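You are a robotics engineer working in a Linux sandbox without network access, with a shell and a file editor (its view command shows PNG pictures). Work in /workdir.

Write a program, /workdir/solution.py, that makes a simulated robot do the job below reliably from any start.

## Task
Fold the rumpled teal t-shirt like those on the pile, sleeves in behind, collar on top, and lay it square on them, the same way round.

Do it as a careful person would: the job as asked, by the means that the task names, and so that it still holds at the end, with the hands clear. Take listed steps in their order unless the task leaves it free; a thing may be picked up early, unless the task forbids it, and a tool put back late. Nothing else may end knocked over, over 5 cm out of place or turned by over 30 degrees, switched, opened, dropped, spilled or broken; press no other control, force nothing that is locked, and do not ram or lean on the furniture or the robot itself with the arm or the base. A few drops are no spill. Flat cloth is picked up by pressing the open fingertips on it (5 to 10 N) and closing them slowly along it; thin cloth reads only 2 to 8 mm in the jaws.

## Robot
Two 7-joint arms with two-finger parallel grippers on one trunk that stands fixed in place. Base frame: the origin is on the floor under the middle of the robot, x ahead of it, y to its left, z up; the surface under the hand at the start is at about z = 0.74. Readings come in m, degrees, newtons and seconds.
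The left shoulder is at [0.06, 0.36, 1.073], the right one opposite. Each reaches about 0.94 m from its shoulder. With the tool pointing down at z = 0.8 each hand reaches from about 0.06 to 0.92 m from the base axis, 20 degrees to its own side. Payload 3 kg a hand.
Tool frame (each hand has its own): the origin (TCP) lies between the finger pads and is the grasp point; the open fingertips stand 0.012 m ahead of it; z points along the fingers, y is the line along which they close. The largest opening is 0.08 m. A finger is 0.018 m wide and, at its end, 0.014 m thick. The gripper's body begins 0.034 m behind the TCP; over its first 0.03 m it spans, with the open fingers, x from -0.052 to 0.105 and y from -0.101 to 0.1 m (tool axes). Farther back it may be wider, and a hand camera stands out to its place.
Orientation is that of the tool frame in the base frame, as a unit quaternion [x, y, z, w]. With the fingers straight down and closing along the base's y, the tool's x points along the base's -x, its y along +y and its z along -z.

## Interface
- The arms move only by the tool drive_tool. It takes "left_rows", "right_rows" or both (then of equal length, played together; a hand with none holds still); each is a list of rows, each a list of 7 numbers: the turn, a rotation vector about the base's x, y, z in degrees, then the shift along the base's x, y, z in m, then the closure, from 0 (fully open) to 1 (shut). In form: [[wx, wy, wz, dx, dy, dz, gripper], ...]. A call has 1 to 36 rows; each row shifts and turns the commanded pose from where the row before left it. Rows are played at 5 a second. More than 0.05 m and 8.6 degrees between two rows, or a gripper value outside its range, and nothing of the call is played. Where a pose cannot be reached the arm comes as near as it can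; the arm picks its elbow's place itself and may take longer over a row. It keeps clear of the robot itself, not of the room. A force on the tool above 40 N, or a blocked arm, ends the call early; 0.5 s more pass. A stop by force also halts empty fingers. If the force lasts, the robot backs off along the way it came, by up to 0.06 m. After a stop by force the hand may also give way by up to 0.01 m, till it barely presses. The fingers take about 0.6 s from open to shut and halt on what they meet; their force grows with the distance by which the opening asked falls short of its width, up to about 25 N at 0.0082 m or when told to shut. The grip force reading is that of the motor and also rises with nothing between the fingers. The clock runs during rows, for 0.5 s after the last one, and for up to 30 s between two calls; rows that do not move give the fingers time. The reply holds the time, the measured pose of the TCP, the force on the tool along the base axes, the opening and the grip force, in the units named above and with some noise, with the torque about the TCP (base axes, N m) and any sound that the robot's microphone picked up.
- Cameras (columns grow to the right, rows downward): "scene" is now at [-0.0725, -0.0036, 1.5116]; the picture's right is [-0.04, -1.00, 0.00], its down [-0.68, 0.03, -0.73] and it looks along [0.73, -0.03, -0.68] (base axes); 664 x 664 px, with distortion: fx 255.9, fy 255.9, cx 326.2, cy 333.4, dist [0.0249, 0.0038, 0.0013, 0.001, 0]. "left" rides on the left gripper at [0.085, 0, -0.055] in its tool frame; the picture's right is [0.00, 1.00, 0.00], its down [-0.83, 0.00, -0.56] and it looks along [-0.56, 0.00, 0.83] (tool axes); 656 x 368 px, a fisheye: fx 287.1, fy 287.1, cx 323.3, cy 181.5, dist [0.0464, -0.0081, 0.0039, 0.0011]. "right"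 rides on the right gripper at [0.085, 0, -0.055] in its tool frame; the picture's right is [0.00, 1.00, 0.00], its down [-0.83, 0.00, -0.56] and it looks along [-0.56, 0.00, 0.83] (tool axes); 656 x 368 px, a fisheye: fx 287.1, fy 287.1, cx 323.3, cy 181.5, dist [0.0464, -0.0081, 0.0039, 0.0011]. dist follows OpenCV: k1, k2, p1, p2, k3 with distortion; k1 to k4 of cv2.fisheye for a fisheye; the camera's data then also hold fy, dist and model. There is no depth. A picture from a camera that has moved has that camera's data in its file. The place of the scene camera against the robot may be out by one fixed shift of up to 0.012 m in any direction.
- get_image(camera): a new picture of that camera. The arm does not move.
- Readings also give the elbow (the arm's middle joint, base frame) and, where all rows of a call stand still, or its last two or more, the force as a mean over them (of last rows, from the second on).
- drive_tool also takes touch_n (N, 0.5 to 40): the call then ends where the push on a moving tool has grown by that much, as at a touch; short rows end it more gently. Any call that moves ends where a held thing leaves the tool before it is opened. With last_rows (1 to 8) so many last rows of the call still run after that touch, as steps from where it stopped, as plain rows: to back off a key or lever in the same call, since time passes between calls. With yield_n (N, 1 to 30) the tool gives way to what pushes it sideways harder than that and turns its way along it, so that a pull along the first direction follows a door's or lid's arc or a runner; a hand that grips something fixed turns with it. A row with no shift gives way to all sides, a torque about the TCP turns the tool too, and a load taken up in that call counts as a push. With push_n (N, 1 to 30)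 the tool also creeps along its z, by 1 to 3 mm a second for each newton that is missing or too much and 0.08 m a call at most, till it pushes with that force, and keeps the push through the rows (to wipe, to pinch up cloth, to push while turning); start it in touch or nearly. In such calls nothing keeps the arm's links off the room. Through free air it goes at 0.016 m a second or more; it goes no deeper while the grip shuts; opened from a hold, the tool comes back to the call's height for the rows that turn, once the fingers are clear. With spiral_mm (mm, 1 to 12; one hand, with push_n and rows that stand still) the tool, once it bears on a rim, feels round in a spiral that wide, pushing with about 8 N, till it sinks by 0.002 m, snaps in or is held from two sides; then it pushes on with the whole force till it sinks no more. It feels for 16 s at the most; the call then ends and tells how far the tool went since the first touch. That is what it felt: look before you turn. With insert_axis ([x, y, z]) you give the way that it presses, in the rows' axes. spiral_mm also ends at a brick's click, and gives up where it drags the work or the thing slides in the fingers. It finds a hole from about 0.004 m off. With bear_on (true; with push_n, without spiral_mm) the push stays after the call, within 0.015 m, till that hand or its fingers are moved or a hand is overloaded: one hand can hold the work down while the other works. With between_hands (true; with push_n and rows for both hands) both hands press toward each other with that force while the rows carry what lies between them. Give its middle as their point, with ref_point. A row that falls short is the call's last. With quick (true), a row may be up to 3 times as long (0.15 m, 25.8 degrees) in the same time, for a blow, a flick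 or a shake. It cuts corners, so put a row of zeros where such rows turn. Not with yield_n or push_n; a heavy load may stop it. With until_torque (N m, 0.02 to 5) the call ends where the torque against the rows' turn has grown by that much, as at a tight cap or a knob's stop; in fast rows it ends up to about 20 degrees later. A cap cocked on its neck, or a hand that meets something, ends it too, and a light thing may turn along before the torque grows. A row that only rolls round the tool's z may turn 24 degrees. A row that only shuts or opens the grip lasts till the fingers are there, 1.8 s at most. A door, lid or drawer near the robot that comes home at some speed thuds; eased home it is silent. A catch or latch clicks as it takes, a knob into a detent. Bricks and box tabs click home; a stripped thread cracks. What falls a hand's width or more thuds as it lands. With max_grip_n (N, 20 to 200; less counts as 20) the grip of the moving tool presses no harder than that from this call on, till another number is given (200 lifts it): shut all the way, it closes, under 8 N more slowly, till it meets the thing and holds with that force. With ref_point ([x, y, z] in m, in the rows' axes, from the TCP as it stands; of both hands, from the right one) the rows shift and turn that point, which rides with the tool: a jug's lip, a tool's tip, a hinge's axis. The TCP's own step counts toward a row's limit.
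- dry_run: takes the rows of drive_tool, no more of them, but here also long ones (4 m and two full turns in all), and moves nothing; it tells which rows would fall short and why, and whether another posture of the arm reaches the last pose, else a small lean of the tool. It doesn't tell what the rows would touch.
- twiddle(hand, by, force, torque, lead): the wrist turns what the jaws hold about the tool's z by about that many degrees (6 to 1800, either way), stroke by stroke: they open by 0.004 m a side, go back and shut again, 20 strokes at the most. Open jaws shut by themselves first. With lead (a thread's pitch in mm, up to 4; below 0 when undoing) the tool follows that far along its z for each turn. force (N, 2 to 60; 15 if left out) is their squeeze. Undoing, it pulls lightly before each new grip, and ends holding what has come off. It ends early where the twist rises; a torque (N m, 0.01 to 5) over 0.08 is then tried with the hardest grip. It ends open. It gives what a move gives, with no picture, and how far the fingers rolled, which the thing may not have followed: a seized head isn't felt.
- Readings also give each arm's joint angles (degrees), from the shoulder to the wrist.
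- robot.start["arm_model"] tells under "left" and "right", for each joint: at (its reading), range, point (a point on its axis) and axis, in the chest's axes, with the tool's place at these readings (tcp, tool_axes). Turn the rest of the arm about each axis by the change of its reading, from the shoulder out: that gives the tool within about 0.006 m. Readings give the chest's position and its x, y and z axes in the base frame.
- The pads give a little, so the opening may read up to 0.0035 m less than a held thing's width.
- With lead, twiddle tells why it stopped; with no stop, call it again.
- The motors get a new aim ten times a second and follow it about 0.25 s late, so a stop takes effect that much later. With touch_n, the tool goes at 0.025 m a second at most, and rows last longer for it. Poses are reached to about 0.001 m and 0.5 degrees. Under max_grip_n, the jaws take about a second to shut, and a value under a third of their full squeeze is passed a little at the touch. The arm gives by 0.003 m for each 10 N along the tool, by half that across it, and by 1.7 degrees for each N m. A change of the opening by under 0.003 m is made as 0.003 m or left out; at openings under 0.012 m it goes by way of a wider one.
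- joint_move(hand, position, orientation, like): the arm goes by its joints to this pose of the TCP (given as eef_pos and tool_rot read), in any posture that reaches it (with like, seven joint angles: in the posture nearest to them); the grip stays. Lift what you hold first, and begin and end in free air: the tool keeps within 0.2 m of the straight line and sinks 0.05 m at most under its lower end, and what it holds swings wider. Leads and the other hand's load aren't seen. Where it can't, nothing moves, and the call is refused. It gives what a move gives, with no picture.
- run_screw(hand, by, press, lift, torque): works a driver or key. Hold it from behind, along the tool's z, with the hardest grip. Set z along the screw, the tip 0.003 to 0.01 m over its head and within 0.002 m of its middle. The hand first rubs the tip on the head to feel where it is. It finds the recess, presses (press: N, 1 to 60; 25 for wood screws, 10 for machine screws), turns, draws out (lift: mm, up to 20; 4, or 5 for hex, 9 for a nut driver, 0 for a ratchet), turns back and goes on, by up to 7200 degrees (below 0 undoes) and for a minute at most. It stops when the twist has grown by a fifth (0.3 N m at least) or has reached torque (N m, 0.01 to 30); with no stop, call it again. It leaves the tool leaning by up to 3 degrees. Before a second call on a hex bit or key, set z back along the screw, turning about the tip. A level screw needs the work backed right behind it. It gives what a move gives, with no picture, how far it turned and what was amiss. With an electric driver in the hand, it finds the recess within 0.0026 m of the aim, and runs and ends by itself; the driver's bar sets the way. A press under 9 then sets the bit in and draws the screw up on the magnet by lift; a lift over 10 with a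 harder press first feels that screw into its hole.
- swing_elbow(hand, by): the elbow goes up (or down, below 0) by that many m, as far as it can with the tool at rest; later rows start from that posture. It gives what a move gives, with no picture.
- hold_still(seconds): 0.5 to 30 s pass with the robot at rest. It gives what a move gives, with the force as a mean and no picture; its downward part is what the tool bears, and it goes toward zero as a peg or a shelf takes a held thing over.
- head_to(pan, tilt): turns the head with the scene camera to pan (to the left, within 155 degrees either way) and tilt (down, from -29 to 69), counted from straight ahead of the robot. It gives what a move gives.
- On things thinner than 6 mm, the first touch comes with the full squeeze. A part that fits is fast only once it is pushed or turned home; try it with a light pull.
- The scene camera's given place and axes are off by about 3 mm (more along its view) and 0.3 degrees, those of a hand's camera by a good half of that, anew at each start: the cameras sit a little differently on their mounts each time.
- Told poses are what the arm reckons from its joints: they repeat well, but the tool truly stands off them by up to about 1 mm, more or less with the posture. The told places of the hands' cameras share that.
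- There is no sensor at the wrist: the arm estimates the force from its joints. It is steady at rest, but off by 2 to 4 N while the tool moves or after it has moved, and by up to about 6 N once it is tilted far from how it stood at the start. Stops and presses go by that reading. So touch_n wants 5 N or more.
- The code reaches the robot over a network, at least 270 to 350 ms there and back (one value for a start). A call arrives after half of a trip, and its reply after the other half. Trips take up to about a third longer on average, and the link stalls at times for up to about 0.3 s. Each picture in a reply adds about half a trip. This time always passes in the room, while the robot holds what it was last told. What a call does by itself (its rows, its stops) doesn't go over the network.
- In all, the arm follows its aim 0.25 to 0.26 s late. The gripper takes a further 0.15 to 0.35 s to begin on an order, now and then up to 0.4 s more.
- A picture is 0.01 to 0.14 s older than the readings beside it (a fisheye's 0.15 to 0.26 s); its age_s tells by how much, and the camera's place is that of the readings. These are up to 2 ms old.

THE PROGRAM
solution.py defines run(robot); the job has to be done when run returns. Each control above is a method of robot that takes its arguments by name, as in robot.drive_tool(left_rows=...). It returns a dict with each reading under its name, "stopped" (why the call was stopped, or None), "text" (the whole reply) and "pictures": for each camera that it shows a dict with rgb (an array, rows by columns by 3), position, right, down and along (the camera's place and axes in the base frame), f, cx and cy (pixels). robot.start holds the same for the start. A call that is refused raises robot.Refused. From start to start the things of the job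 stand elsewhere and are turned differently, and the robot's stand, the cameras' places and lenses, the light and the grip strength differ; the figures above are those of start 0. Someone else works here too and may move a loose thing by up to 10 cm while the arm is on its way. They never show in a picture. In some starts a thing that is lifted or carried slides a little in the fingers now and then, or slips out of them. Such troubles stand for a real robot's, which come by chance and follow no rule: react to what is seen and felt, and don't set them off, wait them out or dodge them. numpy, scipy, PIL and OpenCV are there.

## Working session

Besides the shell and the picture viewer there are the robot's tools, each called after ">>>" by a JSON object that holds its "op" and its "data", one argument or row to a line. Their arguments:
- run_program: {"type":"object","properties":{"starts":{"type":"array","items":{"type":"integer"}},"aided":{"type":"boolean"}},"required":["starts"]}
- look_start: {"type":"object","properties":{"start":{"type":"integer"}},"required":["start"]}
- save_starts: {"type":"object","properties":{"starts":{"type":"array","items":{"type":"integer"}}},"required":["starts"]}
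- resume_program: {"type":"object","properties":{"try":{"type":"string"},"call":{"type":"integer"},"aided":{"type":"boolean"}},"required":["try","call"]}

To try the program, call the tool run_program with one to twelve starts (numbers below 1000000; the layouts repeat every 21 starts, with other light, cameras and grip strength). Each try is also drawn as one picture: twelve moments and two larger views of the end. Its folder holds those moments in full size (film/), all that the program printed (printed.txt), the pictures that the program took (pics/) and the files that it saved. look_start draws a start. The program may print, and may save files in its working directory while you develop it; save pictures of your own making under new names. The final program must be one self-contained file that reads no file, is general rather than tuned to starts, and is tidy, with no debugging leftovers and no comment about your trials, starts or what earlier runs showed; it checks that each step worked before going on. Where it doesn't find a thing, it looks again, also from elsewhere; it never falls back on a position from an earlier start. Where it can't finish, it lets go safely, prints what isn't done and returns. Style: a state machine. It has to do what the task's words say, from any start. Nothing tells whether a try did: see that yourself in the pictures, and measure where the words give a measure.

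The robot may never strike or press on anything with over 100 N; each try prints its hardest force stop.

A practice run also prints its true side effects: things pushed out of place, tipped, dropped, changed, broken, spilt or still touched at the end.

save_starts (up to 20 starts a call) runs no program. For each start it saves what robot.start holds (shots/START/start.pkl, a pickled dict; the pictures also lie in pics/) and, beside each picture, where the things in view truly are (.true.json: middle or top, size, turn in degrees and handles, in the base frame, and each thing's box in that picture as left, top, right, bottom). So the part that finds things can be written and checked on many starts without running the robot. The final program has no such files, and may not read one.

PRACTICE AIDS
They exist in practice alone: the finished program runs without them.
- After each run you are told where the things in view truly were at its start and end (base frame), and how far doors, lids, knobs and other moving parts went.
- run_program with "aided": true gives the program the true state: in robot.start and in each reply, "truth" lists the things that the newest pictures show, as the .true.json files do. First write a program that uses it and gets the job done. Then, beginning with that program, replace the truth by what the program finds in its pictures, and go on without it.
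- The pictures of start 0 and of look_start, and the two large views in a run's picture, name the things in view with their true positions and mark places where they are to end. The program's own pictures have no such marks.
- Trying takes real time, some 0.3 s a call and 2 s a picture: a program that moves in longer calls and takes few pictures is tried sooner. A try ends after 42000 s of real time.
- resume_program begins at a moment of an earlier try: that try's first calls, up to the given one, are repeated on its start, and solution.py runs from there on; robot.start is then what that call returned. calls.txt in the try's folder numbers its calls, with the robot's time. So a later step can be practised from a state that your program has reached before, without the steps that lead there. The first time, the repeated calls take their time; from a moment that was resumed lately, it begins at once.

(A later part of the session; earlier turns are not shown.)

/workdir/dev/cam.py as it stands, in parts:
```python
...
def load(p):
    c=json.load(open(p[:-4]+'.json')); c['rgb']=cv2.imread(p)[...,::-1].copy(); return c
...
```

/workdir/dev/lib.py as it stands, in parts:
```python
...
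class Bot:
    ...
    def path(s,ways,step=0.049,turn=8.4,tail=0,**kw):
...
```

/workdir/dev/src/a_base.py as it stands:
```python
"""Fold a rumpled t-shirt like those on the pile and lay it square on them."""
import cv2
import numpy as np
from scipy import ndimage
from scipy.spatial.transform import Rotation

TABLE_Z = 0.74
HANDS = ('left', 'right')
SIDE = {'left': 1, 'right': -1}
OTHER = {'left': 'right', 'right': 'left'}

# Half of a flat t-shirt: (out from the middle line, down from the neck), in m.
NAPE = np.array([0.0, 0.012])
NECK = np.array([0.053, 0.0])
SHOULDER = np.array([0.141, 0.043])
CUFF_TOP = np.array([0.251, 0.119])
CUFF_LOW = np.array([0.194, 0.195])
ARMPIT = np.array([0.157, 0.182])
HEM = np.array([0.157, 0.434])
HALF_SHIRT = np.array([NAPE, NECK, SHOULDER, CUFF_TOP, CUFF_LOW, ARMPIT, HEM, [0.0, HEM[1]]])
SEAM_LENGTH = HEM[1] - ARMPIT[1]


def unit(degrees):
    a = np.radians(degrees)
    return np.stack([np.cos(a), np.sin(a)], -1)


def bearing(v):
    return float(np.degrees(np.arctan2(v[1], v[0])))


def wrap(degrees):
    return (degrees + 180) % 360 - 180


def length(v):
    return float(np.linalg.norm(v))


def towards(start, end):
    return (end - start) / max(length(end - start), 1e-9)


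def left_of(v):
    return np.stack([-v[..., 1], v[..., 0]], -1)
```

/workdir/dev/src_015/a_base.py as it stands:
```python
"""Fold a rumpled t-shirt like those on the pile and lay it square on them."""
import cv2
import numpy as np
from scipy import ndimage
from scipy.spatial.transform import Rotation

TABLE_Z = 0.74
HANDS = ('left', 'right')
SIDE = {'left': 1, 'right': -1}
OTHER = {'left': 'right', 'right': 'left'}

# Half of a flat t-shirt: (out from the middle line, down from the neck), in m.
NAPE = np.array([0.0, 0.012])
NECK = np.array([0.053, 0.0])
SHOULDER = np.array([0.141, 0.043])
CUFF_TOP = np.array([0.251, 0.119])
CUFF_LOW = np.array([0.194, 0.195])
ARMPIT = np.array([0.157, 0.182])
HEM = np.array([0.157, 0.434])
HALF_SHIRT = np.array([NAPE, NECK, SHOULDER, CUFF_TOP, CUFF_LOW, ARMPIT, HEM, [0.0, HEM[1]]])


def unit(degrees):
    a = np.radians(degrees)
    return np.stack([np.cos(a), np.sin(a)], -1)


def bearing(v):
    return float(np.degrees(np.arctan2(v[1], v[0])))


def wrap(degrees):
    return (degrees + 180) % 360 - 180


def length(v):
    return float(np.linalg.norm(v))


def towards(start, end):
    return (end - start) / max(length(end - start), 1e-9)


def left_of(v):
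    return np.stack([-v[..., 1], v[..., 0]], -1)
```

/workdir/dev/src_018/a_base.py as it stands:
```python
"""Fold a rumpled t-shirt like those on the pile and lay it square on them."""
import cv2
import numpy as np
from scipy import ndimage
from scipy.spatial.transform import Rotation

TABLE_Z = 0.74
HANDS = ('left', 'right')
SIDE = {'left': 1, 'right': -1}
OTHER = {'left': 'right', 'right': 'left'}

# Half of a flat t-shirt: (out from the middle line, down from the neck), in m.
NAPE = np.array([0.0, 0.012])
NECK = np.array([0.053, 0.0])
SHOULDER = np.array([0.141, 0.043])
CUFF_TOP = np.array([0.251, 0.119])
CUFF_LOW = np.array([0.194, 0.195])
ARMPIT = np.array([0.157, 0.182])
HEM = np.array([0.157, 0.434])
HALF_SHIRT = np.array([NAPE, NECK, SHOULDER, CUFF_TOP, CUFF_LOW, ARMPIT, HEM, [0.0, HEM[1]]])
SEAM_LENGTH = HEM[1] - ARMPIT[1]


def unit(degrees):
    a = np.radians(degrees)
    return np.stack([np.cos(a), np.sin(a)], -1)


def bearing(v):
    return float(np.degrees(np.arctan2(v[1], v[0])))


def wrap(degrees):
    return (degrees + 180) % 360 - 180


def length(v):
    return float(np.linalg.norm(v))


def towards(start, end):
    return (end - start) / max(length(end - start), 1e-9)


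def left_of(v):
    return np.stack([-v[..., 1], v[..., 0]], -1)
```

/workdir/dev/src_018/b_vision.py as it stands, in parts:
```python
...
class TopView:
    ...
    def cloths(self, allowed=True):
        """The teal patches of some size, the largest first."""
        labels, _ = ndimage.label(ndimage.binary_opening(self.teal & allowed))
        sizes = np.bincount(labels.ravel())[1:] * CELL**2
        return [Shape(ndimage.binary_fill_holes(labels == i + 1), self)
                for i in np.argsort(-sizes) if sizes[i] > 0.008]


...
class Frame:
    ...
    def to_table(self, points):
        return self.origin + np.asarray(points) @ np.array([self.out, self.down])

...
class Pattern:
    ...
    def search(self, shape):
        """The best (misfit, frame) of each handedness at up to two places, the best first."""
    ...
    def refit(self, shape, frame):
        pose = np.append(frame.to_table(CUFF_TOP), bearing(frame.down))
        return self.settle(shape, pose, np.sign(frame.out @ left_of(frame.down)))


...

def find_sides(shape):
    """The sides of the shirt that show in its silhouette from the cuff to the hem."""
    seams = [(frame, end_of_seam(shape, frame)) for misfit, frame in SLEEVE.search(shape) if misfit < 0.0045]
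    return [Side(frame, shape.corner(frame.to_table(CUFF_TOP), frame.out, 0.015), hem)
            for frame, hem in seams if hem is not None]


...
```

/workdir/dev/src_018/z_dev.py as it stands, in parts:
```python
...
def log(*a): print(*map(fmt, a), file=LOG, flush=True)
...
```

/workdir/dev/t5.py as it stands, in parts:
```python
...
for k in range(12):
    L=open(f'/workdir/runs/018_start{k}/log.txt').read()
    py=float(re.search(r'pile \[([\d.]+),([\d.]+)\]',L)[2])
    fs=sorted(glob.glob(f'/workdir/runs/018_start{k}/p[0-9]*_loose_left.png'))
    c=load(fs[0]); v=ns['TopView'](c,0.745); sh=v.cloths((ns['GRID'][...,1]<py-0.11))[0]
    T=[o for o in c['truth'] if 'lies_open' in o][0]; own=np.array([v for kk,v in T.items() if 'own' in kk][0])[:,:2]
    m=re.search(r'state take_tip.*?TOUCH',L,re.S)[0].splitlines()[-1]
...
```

View /workdir/dev/o.png

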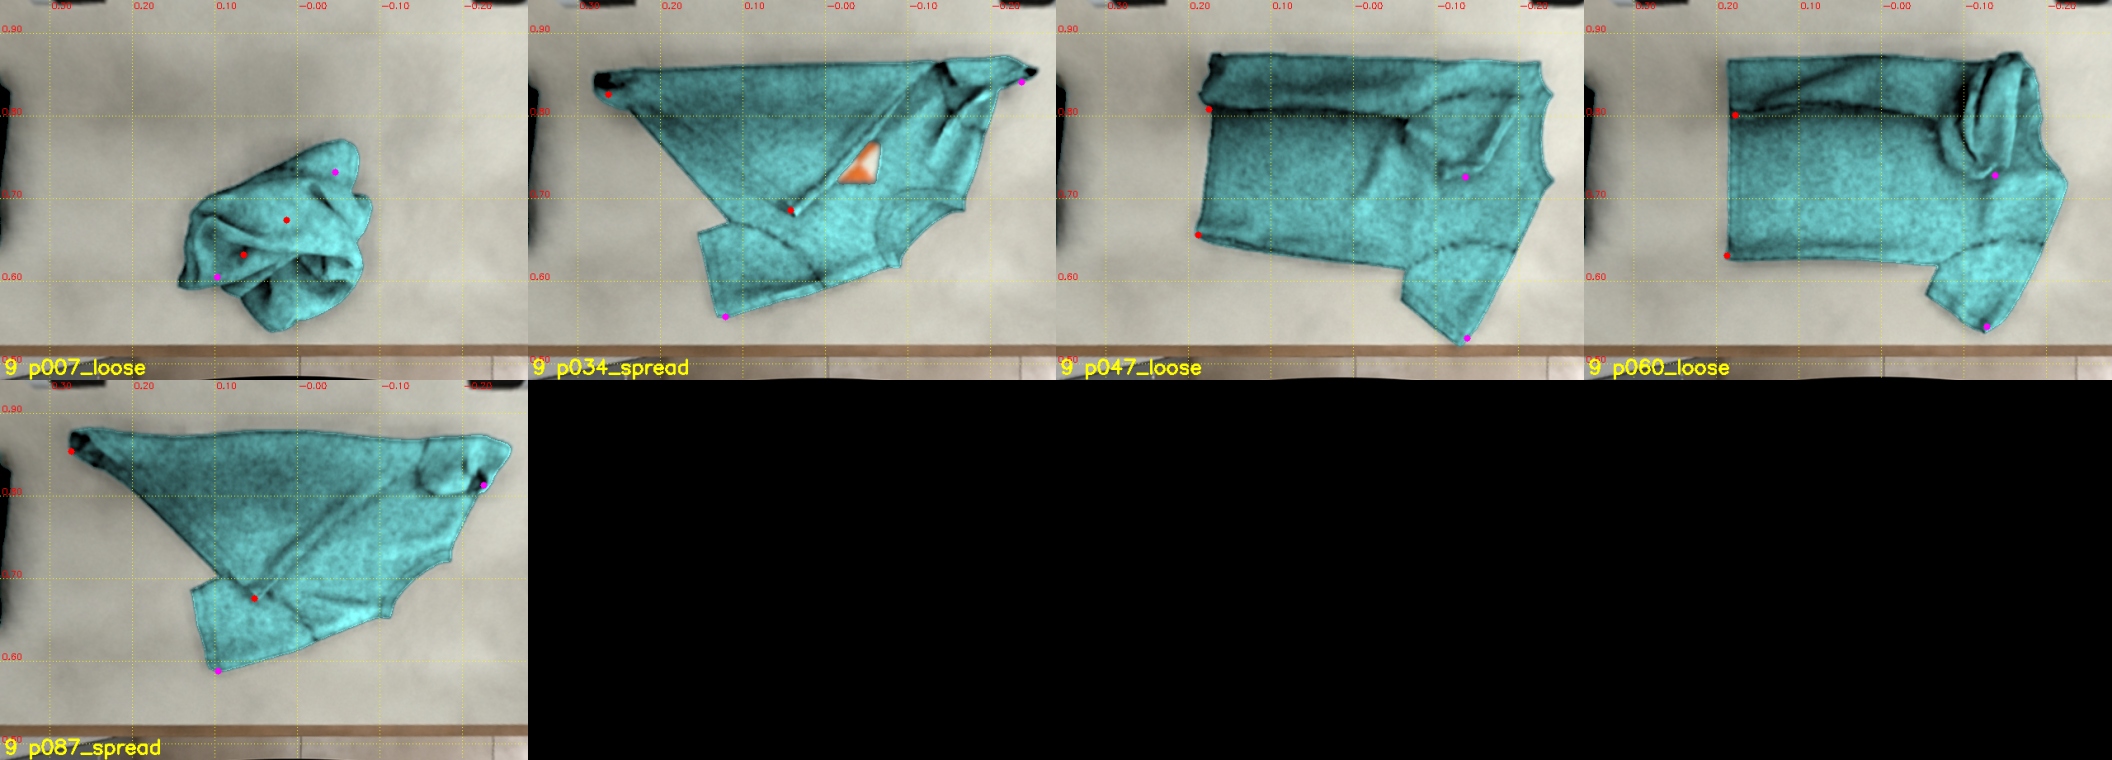

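```bash
cd /workdir/dev; cat > t6.py <<'E'
import sys,glob,re
from cam import *
ns={}; exec(open('src/a_base.py').read()+open('src/b_vision.py').read(),ns)
c=load('/workdir/runs/018_start9/p060_loose_left.png'); v=ns['TopView'](c,0.745); sh=v.cloths((ns['GRID'][...,1]<0.32))[0]
for m,fr in ns['SLEEVE'].search(sh):
    print(round(m*1000,1),fr.origin.round(3),round(ns['bearing'](fr.down)),fr.out.round(2),'cuff',fr.to_table(ns['CUFF_TOP']).round(3),'armpit',fr.to_table(ns['ARMPIT']).round(3),ns['end_of_seam'](sh,fr))
F=ns['Frame'](np.array([0.775,-0.23]),np.array([0,1.]),np.array([-1.,0]))
for P in ('SLEEVE','WHOLE_SIDE'):
    m,fr=ns[P].refit(sh,F); print(P,round(m*1000,1),fr.origin.round(3),round(ns['bearing'](fr.down)),'cuff',fr.to_table(ns['CUFF_TOP']).round(3),'armpit',fr.to_table(ns['ARMPIT']).round(3),ns['end_of_seam'](sh,fr))
E
python3 t6.py; cat cam.py | head -40
```

```text
4.0 [ 0.678 -0.087] 36 [-0.59  0.8 ] cuff [0.624 0.186] armpit [0.731 0.147] None
4.0 [0.898 0.136] -126 [-0.81  0.59] cuff [0.624 0.187] armpit [0.664 0.081] None
4.4 [ 0.825 -0.086] 145 [0.57 0.82] cuff [0.871 0.188] armpit [0.766 0.147] None
4.5 [0.599 0.134] -54 [0.8  0.59] cuff [0.871 0.188] armpit [0.833 0.081] None
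SLEEVE 2.1 [ 0.784 -0.243] 92 cuff [ 0.53  -0.132] armpit [ 0.622 -0.066] [0.63  0.188]
WHOLE_SIDE 4.8 [ 0.782 -0.249] 90 cuff [ 0.531 -0.13 ] armpit [ 0.625 -0.067] [0.63  0.188]
import numpy as np, cv2
def project(c, P):
    P=np.asarray(P,float); d=P-np.asarray(c['position'])
    x=d@np.asarray(c['right']); y=d@np.asarray(c['down']); z=d@np.asarray(c['along'])
    k=np.asarray(c['dist'])
    if c['model']=='fisheye':
        r=np.hypot(x,y)+1e-12; th=np.arctan2(r,z); t2=th*th
        td=th*(1+t2*(k[0]+t2*(k[1]+t2*(k[2]+t2*k[3]))))
        u=x/r*td; v=y/r*td
    else:
        z=np.maximum(z,1e-3); a=x/z;b=y/z;r2=a*a+b*b
        g=1+r2*(k[0]+r2*(k[1]+r2*k[4]))
        u=a*g+2*k[2]*a*b+k[3]*(r2+2*a*a); v=b*g+k[2]*(r2+2*b*b)+2*k[3]*a*b
    return np.stack([c['cx']+c['f']*u,c['cy']+c['fy']*v],-1)
def ortho(c,z=0.74,x0=0.35,x1=1.15,y0=-0.45,y1=0.8,res=0.002):
    xs=np.arange(x1,x0,-res); ys=np.arange(y1,y0,-res)
    X,Y=np.meshgrid(xs,ys,indexing='ij')
    uv=project(c,np.stack([X,Y,np.full_like(X,z)],-1)).astype(np.float32)
    return cv2.remap(np.ascontiguousarray(c['rgb']),uv[...,0],uv[...,1],cv2.INTER_CUBIC)
def grid(im,x1=1.15,y1=0.8,res=0.002,step=0.1):
    im=im.copy();H,W=im.shape[:2]
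    for x in np.arange(-1,2,step):
        r=int(round((x1-x)/res))
        if 0<=r<H:
            im[r,::4]=(255,255,0); cv2.putText(im,'%.2f'%x,(2,r-2),0,0.35,(255,0,0),1)
    for y in np.arange(-1,2,step):
        c=int(round((y1-y)/res))
        if 0<=c<W:
            im[::4,c]=(255,255,0); cv2.putText(im,'%.2f'%y,(c+2,10),0,0.35,(255,0,0),1)
    return im
def save(p,im): cv2.imwrite(p,im[...,::-1])
import json,glob,os
def load(p):
    c=json.load(open(p[:-4]+'.json')); c['rgb']=cv2.imread(p)[...,::-1].copy(); return c
def tile(ims,n,size=None):
    if size: ims=[cv2.resize(i,(int(i.shape[1]*size/i.shape[0]),size),interpolation=cv2.INTER_AREA if size<i.shape[0] else cv2.INTER_CUBIC) for i in ims]
    H=max(i.shape[0] for i in ims);W=max(i.shape[1] for i in ims)
    out=np.zeros((H*((len(ims)+n-1)//n),W*n,3),np.uint8)
    for k,i in enumerate(ims): out[k//n*H:k//n*H+i.shape[0],k%n*W:k%n*W+i.shape[1]]=i
    return out
```

```bash
cd /workdir/dev; cat > t7.py <<'E'
import sys,glob,re,time
from cam import *
src=open('src/a_base.py').read()+open('src/b_vision.py').read()
NS={}
for n in (2,6):
    NS[n]={}; exec(re.sub(r'for _ in range\(\d\):\n( +)best = poses',r'for _ in range(%d):\n\1best = poses'%n,src),NS[n])
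tot={2:[0,0,0],6:[0,0,0]}
for f in sorted(glob.glob('/workdir/runs/01[458]_start*/p[0-9]*_left.png')):
    if not re.search('_(loose|oneside|spread)_',f): continue
    L=open(os.path.dirname(f)+'/log.txt').read(); py=float(re.search(r'pile \[([\d.]+),([\d.]+)\]',L)[2])
    c=load(f); T=[o for o in c['truth'] if 'lies_open' in o]
    if not T: continue
    own=np.array([v for kk,v in T[0].items() if 'own' in kk][0])[:,:2]; res={}
    for n,ns in NS.items():
        v=ns['TopView'](c,0.745); cl=v.cloths((ns['GRID'][...,1]<py-0.11))
        if not cl: continue
        t=time.process_time(); S=ns['find_sides'](cl[0]); tot[n][2]+=time.process_time()-t
        res[n]=[(round(float(np.linalg.norm(own[2:]-s.cuff,axis=1).min()),3),round(float(np.linalg.norm(own[:2]-s.hem,axis=1).min()),3),bool(s.whole),round(1000*ns['SLEEVE'].refit(cl[0],s.frame)[0],1)) for s in S]
        tot[n][0]+=len(S); tot[n][1]+=1
    if res and (res[2]!=res[6] or any(r[0]>0.03 for r in res[6])): print(f[14:],res)
print(tot)
E
python3 t7.py
```

```text
015_start4/p057_loose_left.png {2: [], 6: [(0.003, 0.006, True, np.float64(1.9))]}
018_start9/p060_loose_left.png {2: [], 6: [(0.003, 0.001, True, np.float64(2.1))]}
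{2: [109, 175, 27.076251504999963], 6: [111, 175, 34.64807337800005]}
```

```bash
cd /workdir/runs; for k in 0 1 2 3 4 5 6 7 8 9 10 11; do echo "== $k $(grep 'face up' 018_start$k/log.txt | tail -1 | awk '{print $NF}')"; grep -E "^(one side|strip|packet)" 018_start$k/log.txt | head -4 | cut -c1-150; done
```

```text
== 0 left
one side misfit 0.004508 crease [0.102,0.101] wavy 0.00364 hem [0.153,0.436] cuff [0.244,0.114] origin [0.786,0.286] -86.75
strip centre [0.662,0.077] 89.09 widths [0.174,0.183] length 0.4261 wavy 0.003584 skew -2.73 notch 0.0213
packet foot [0.662,0.068] 89.76 widths [0.182,0.181] length 0.2204 wavy 0.0125 skew -0.673 fill 0.9052 notch 0.01575
packet foot [0.589,-0.148] -1.183 widths [0.192,0.208] length 0.2392 wavy 0.01954 skew -4.797 fill 0.9133 notch 0.01286
== 1 right
one side misfit 0.004227 crease [0.081,0.103] wavy 0.005476 hem [0.142,0.436] cuff [0.248,0.11] origin [0.781,-0.195] 92.5
strip centre [0.626,0.016] -90.42 widths [0.18,0.179] length 0.4276 wavy 0.005018 skew 0.2071 notch 0.01226
packet foot [0.633,0.022] -93.9 widths [0.185,0.176] length 0.2081 wavy 0.003084 skew -3.074 fill 0.937 notch 0.01016
packet foot [0.532,-0.086] -3.181 widths [0.184,0.207] length 0.2281 wavy 0.005563 skew 1.951 fill 0.9002 notch 0.01287
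== 2 right
one side misfit 0.006335 crease [0.104,0.095] wavy 0.01431 hem [0.143,0.44] cuff [0.24,0.103] origin [0.764,-0.246] 88.5
strip centre [0.628,-0.005] -88.79 widths [0.182,0.182] length 0.4173 wavy 0.009001 skew 10.81 notch 0.01507
packet foot [0.638,0.002] -91.99 widths [0.187,0.187] length 0.2194 wavy 0.009435 skew 0.5533 fill 0.9146 notch 0.01765
packet foot [0.536,-0.164] 12.66 widths [0.195,0.253] length 0.258 wavy 0.01266 skew 7.277 fill 0.9066 notch 0.0155
== 3 left
one side misfit 0.005005 crease [0.099,0.092] wavy 0.007155 hem [0.147,0.438] cuff [0.242,0.109] origin [0.764,0.284] -87.5
strip centre [0.624,0.075] 89.75 widths [0.173,0.172] length 0.4271 wavy 0.007526 skew -3.454 notch 0.01781
packet foot [0.622,0.078] 88.69 widths [0.183,0.174] length 0.2217 wavy 0.002541 skew 1.797 fill 0.9003 notch 0.01908
packet foot [0.533,-0.091] -2.335 widths [0.19,0.213] length 0.2495 wavy 0.01079 skew -6.917 fill 0.9109 notch 0.01729
== 4 right
one side misfit 0.005457 crease [0.089,0.101] wavy 0.008586 hem [0.147,0.432] cuff [0.242,0.109] origin [0.781,-0.203] 92.5
strip centre [0.628,0.025] -90.18 widths [0.169,0.178] length 0.4203 wavy 0.006742 skew -3.328 notch 0.01409
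packet foot [0.634,0.029] -90.81 widths [0.194,0.179] length 0.2105 wavy 0.004273 skew 1.75 fill 0.931 notch 0.01448
packet foot [0.508,-0.089] 2.872 widths [0.186,0.195] length 0.237 wavy 0.002191 skew 1.332 fill 0.9197 notch 0.01359
== 5 left
one side misfit 0.00387 crease [0.104,0.097] wavy 0.005278 hem [0.15,0.435] cuff [0.247,0.11] origin [0.755,0.28] -87
strip centre [0.622,0.077] 89.43 widths [0.175,0.181] length 0.4308 wavy 0.003247 skew -1.913 notch 0.01534
packet foot [0.629,0.073] 92.44 widths [0.188,0.181] length 0.2293 wavy 0.002377 skew 4.227 fill 0.8998 notch 0.02287
packet foot [0.544,-0.139] -7.822 widths [0.182,0.245] length 0.2408 wavy 0.01419 skew -11.42 fill 0.9061 notch 0.0185
== 6 left
one side misfit 0.005497 crease [0.094,0.093] wavy 0.0276 hem [0.147,0.433] cuff [0.242,0.112] origin [0.793,0.288] -86
== 7 right
one side misfit 0.004507 crease [0.084,0.078] wavy 0.004653 hem [0.15,0.437] cuff [0.247,0.107] origin [0.828,-0.25] 90.25
strip centre [0.663,-0.009] -90.38 widths [0.18,0.178] length 0.4236 wavy 0.00531 skew 3.757 notch 0.0142
packet foot [0.673,0.006] -95.51 widths [0.185,0.173] length 0.2336 wavy 0.006146 skew -1.524 fill 0.9147 notch 0.01264
packet foot [0.586,-0.151] 6.833 widths [0.18,0.193] length 0.2548 wavy 0.01866 skew 7.132 fill 0.9367 notch 0.0127
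== 8 right
one side misfit 0.00559 crease [0.085,0.123] wavy 0.006451 hem [0.109,0.437] cuff [0.246,0.119] origin [0.785,-0.232] 95.75
strip centre [0.625,-0.036] -90.95 widths [0.18,0.173] length 0.4228 wavy 0.005287 skew 2.926 notch 0.0147
packet foot [0.633,-0.033] -92.52 widths [0.192,0.178] length 0.2145 wavy 0.006687 skew -0.9989 fill 0.9082 notch 0.01783
packet foot [0.545,-0.146] 0.8196 widths [0.217,0.293] length 0.2394 wavy 0.01648 skew 2.57 fill 0.9162 notch 0.01323
== 9 right
== 10 right
one side misfit 0.004248 crease [0.091,0.115] wavy 0.006021 hem [0.135,0.439] cuff [0.244,0.113] origin [0.809,-0.244] 92.75
strip centre [0.659,-0.026] -90.4 widths [0.178,0.178] length 0.4272 wavy 0.006593 skew -0.4681 notch 0.01429
packet foot [0.673,-0.028] -96.4 widths [0.194,0.175] length 0.2165 wavy 0.007618 skew -10.12 fill 0.8863 notch 0.01969
packet foot [0.578,-0.15] 3.025 widths [0.185,0.202] length 0.2143 wavy 0.02224 skew 2.015 fill 0.8937 notch 0.01462
== 11 right
one side misfit 0.005525 crease [0.088,0.122] wavy 0.008228 hem [0.116,0.439] cuff [0.245,0.113] origin [0.816,-0.229] 93.5
strip centre [0.665,-0.035] -89.83 widths [0.178,0.186] length 0.4247 wavy 0.006686 skew -0.4636 notch 0.01587
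packet foot [0.67,-0.03] -91.85 widths [0.188,0.186] length 0.215 wavy 0.003006 skew -2.936 fill 0.9276 notch 0.01522
packet foot [0.595,-0.164] 11.48 widths [0.175,0.272] length 0.24 wavy 0.03421 skew 14.52 fill 0.9211 notch 0.01222
```

```bash
cd /workdir/dev; cat > t8.py <<'E'
import sys,glob,re,json
from cam import *
ns={}; exec(open('src/a_base.py').read()+open('src/b_vision.py').read()+open('src/c_arms.py').read(),ns)
for t in (0,10,19,27,35,42):
    ds=np.arange(0.7,0.95,0.002); print(t,round(max(d for d in ds if ns['stretch']('right',ns['pose']((0.06+d,-0.36),0.755,0,(t,0)))<0.703),3),end='; ')
print()
for k in range(21):
    f=glob.glob(f'/workdir/shots/{k}/pics/*scene.true.json') or glob.glob(f'/workdir/shots/{k}/*scene.true.json')
    T=json.load(open(f[0])); T=T['things'] if isinstance(T,dict) else T
    o=[o for o in T if 'lies_open' in o][0]; own=np.array([v for kk,v in o.items() if 'own' in kk][0])[:,:2]
    print(k,own[2:].round(3).tolist(),[round(float(np.linalg.norm(p-[0.06,-0.36])),3) for p in own[2:]])
E
python3 t8.py; python3 t5.py | grep -E "^[0-9]" | cut -c1-140
```

```text
0 0.782; 10 0.812; 19 0.836; 27 0.852; 35 0.864; 42 0.87; 
0 [[0.689, 0.176], [0.763, 0.0]] [0.826, 0.79]
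1 [[0.691, 0.193], [0.72, 0.004]] [0.839, 0.754]
2 [[0.695, 0.08], [0.753, -0.102]] [0.773, 0.739]
3 [[0.625, 0.228], [0.785, 0.124]] [0.815, 0.872]
4 [[0.669, 0.167], [0.701, -0.021]] [0.805, 0.725]
5 [[0.616, 0.201], [0.727, 0.045]] [0.79, 0.78]
6 [[0.695, 0.254], [0.788, 0.087]] [0.883, 0.854]
7 [[0.669, 0.08], [0.782, -0.075]] [0.751, 0.776]
8 [[0.663, 0.055], [0.74, -0.12]] [0.732, 0.721]
9 [[0.604, 0.097], [0.731, -0.046]] [0.71, 0.741]
10 [[0.7, 0.061], [0.753, -0.123]] [0.766, 0.732]
11 [[0.693, 0.128], [0.744, -0.057]] [0.799, 0.748]
12 [[0.629, 0.231], [0.775, 0.106]] [0.82, 0.853]
13 [[0.678, 0.068], [0.778, -0.095]] [0.752, 0.765]
14 [[0.706, 0.132], [0.762, -0.05]] [0.812, 0.767]
15 [[0.702, 0.179], [0.746, -0.007]] [0.838, 0.771]
16 [[0.685, 0.19], [0.759, 0.013]] [0.833, 0.792]
17 [[0.712, 0.08], [0.743, -0.108]] [0.787, 0.728]
18 [[0.693, 0.265], [0.725, 0.077]] [0.89, 0.796]
19 [[0.681, 0.244], [0.72, 0.057]] [0.866, 0.781]
20 [[0.725, 0.156], [0.756, -0.032]] [0.842, 0.769]
0 l [ 0.777 -0.016] cuffs [[0.689, 0.176], [0.763, 0.0]] max 0.139 [ 0.786 -0.032] right max 0.139 [ 0.786 -0.032]
1 r [ 0.729 -0.013] cuffs [[0.691, 0.193], [0.72, 0.004]] max 0.138 [ 0.734 -0.03 ] right max 0.138 [ 0.734 -0.03 ]
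2 r [ 0.771 -0.115] cuffs [[0.695, 0.08], [0.753, -0.102]] max 0.139 [ 0.78  -0.132] right max 0.139 [ 0.78  -0.132]
3 l [0.808 0.122] cuffs [[0.625, 0.228], [0.785, 0.124]] max 0.139 [0.824 0.114] right max 0.139 [0.824 0.114]
4 r [ 0.715 -0.038] cuffs [[0.669, 0.167], [0.701, -0.021]] max 0.138 [ 0.72  -0.056] right max 0.138 [ 0.72  -0.056]
5 l [0.744 0.037] cuffs [[0.616, 0.201], [0.727, 0.045]] max 0.139 [0.756 0.024] right max 0.139 [0.756 0.024]
6 l [0.802 0.073] cuffs [[0.695, 0.254], [0.788, 0.087]] max 0.138 [0.812 0.058] right max 0.138 [0.812 0.058]
7 r [ 0.801 -0.082] cuffs [[0.669, 0.08], [0.782, -0.075]] max 0.138 [ 0.814 -0.094] right max 0.138 [ 0.814 -0.094]
8 r [ 0.756 -0.134] cuffs [[0.663, 0.055], [0.74, -0.12]] max 0.137 [ 0.764 -0.15 ] right max 0.137 [ 0.764 -0.15 ]
9 r [ 0.752 -0.053] cuffs [[0.604, 0.097], [0.731, -0.046]] max 0.139 [ 0.766 -0.064] right max 0.139 [ 0.766 -0.064]
10 r [ 0.765 -0.141] cuffs [[0.7, 0.061], [0.753, -0.123]] max 0.139 [ 0.77  -0.158] right max 0.139 [ 0.77  -0.158]
11 r [ 0.759 -0.067] cuffs [[0.693, 0.128], [0.744, -0.057]] max 0.139 [ 0.768 -0.084] right max 0.139 [ 0.768 -0.084]
```

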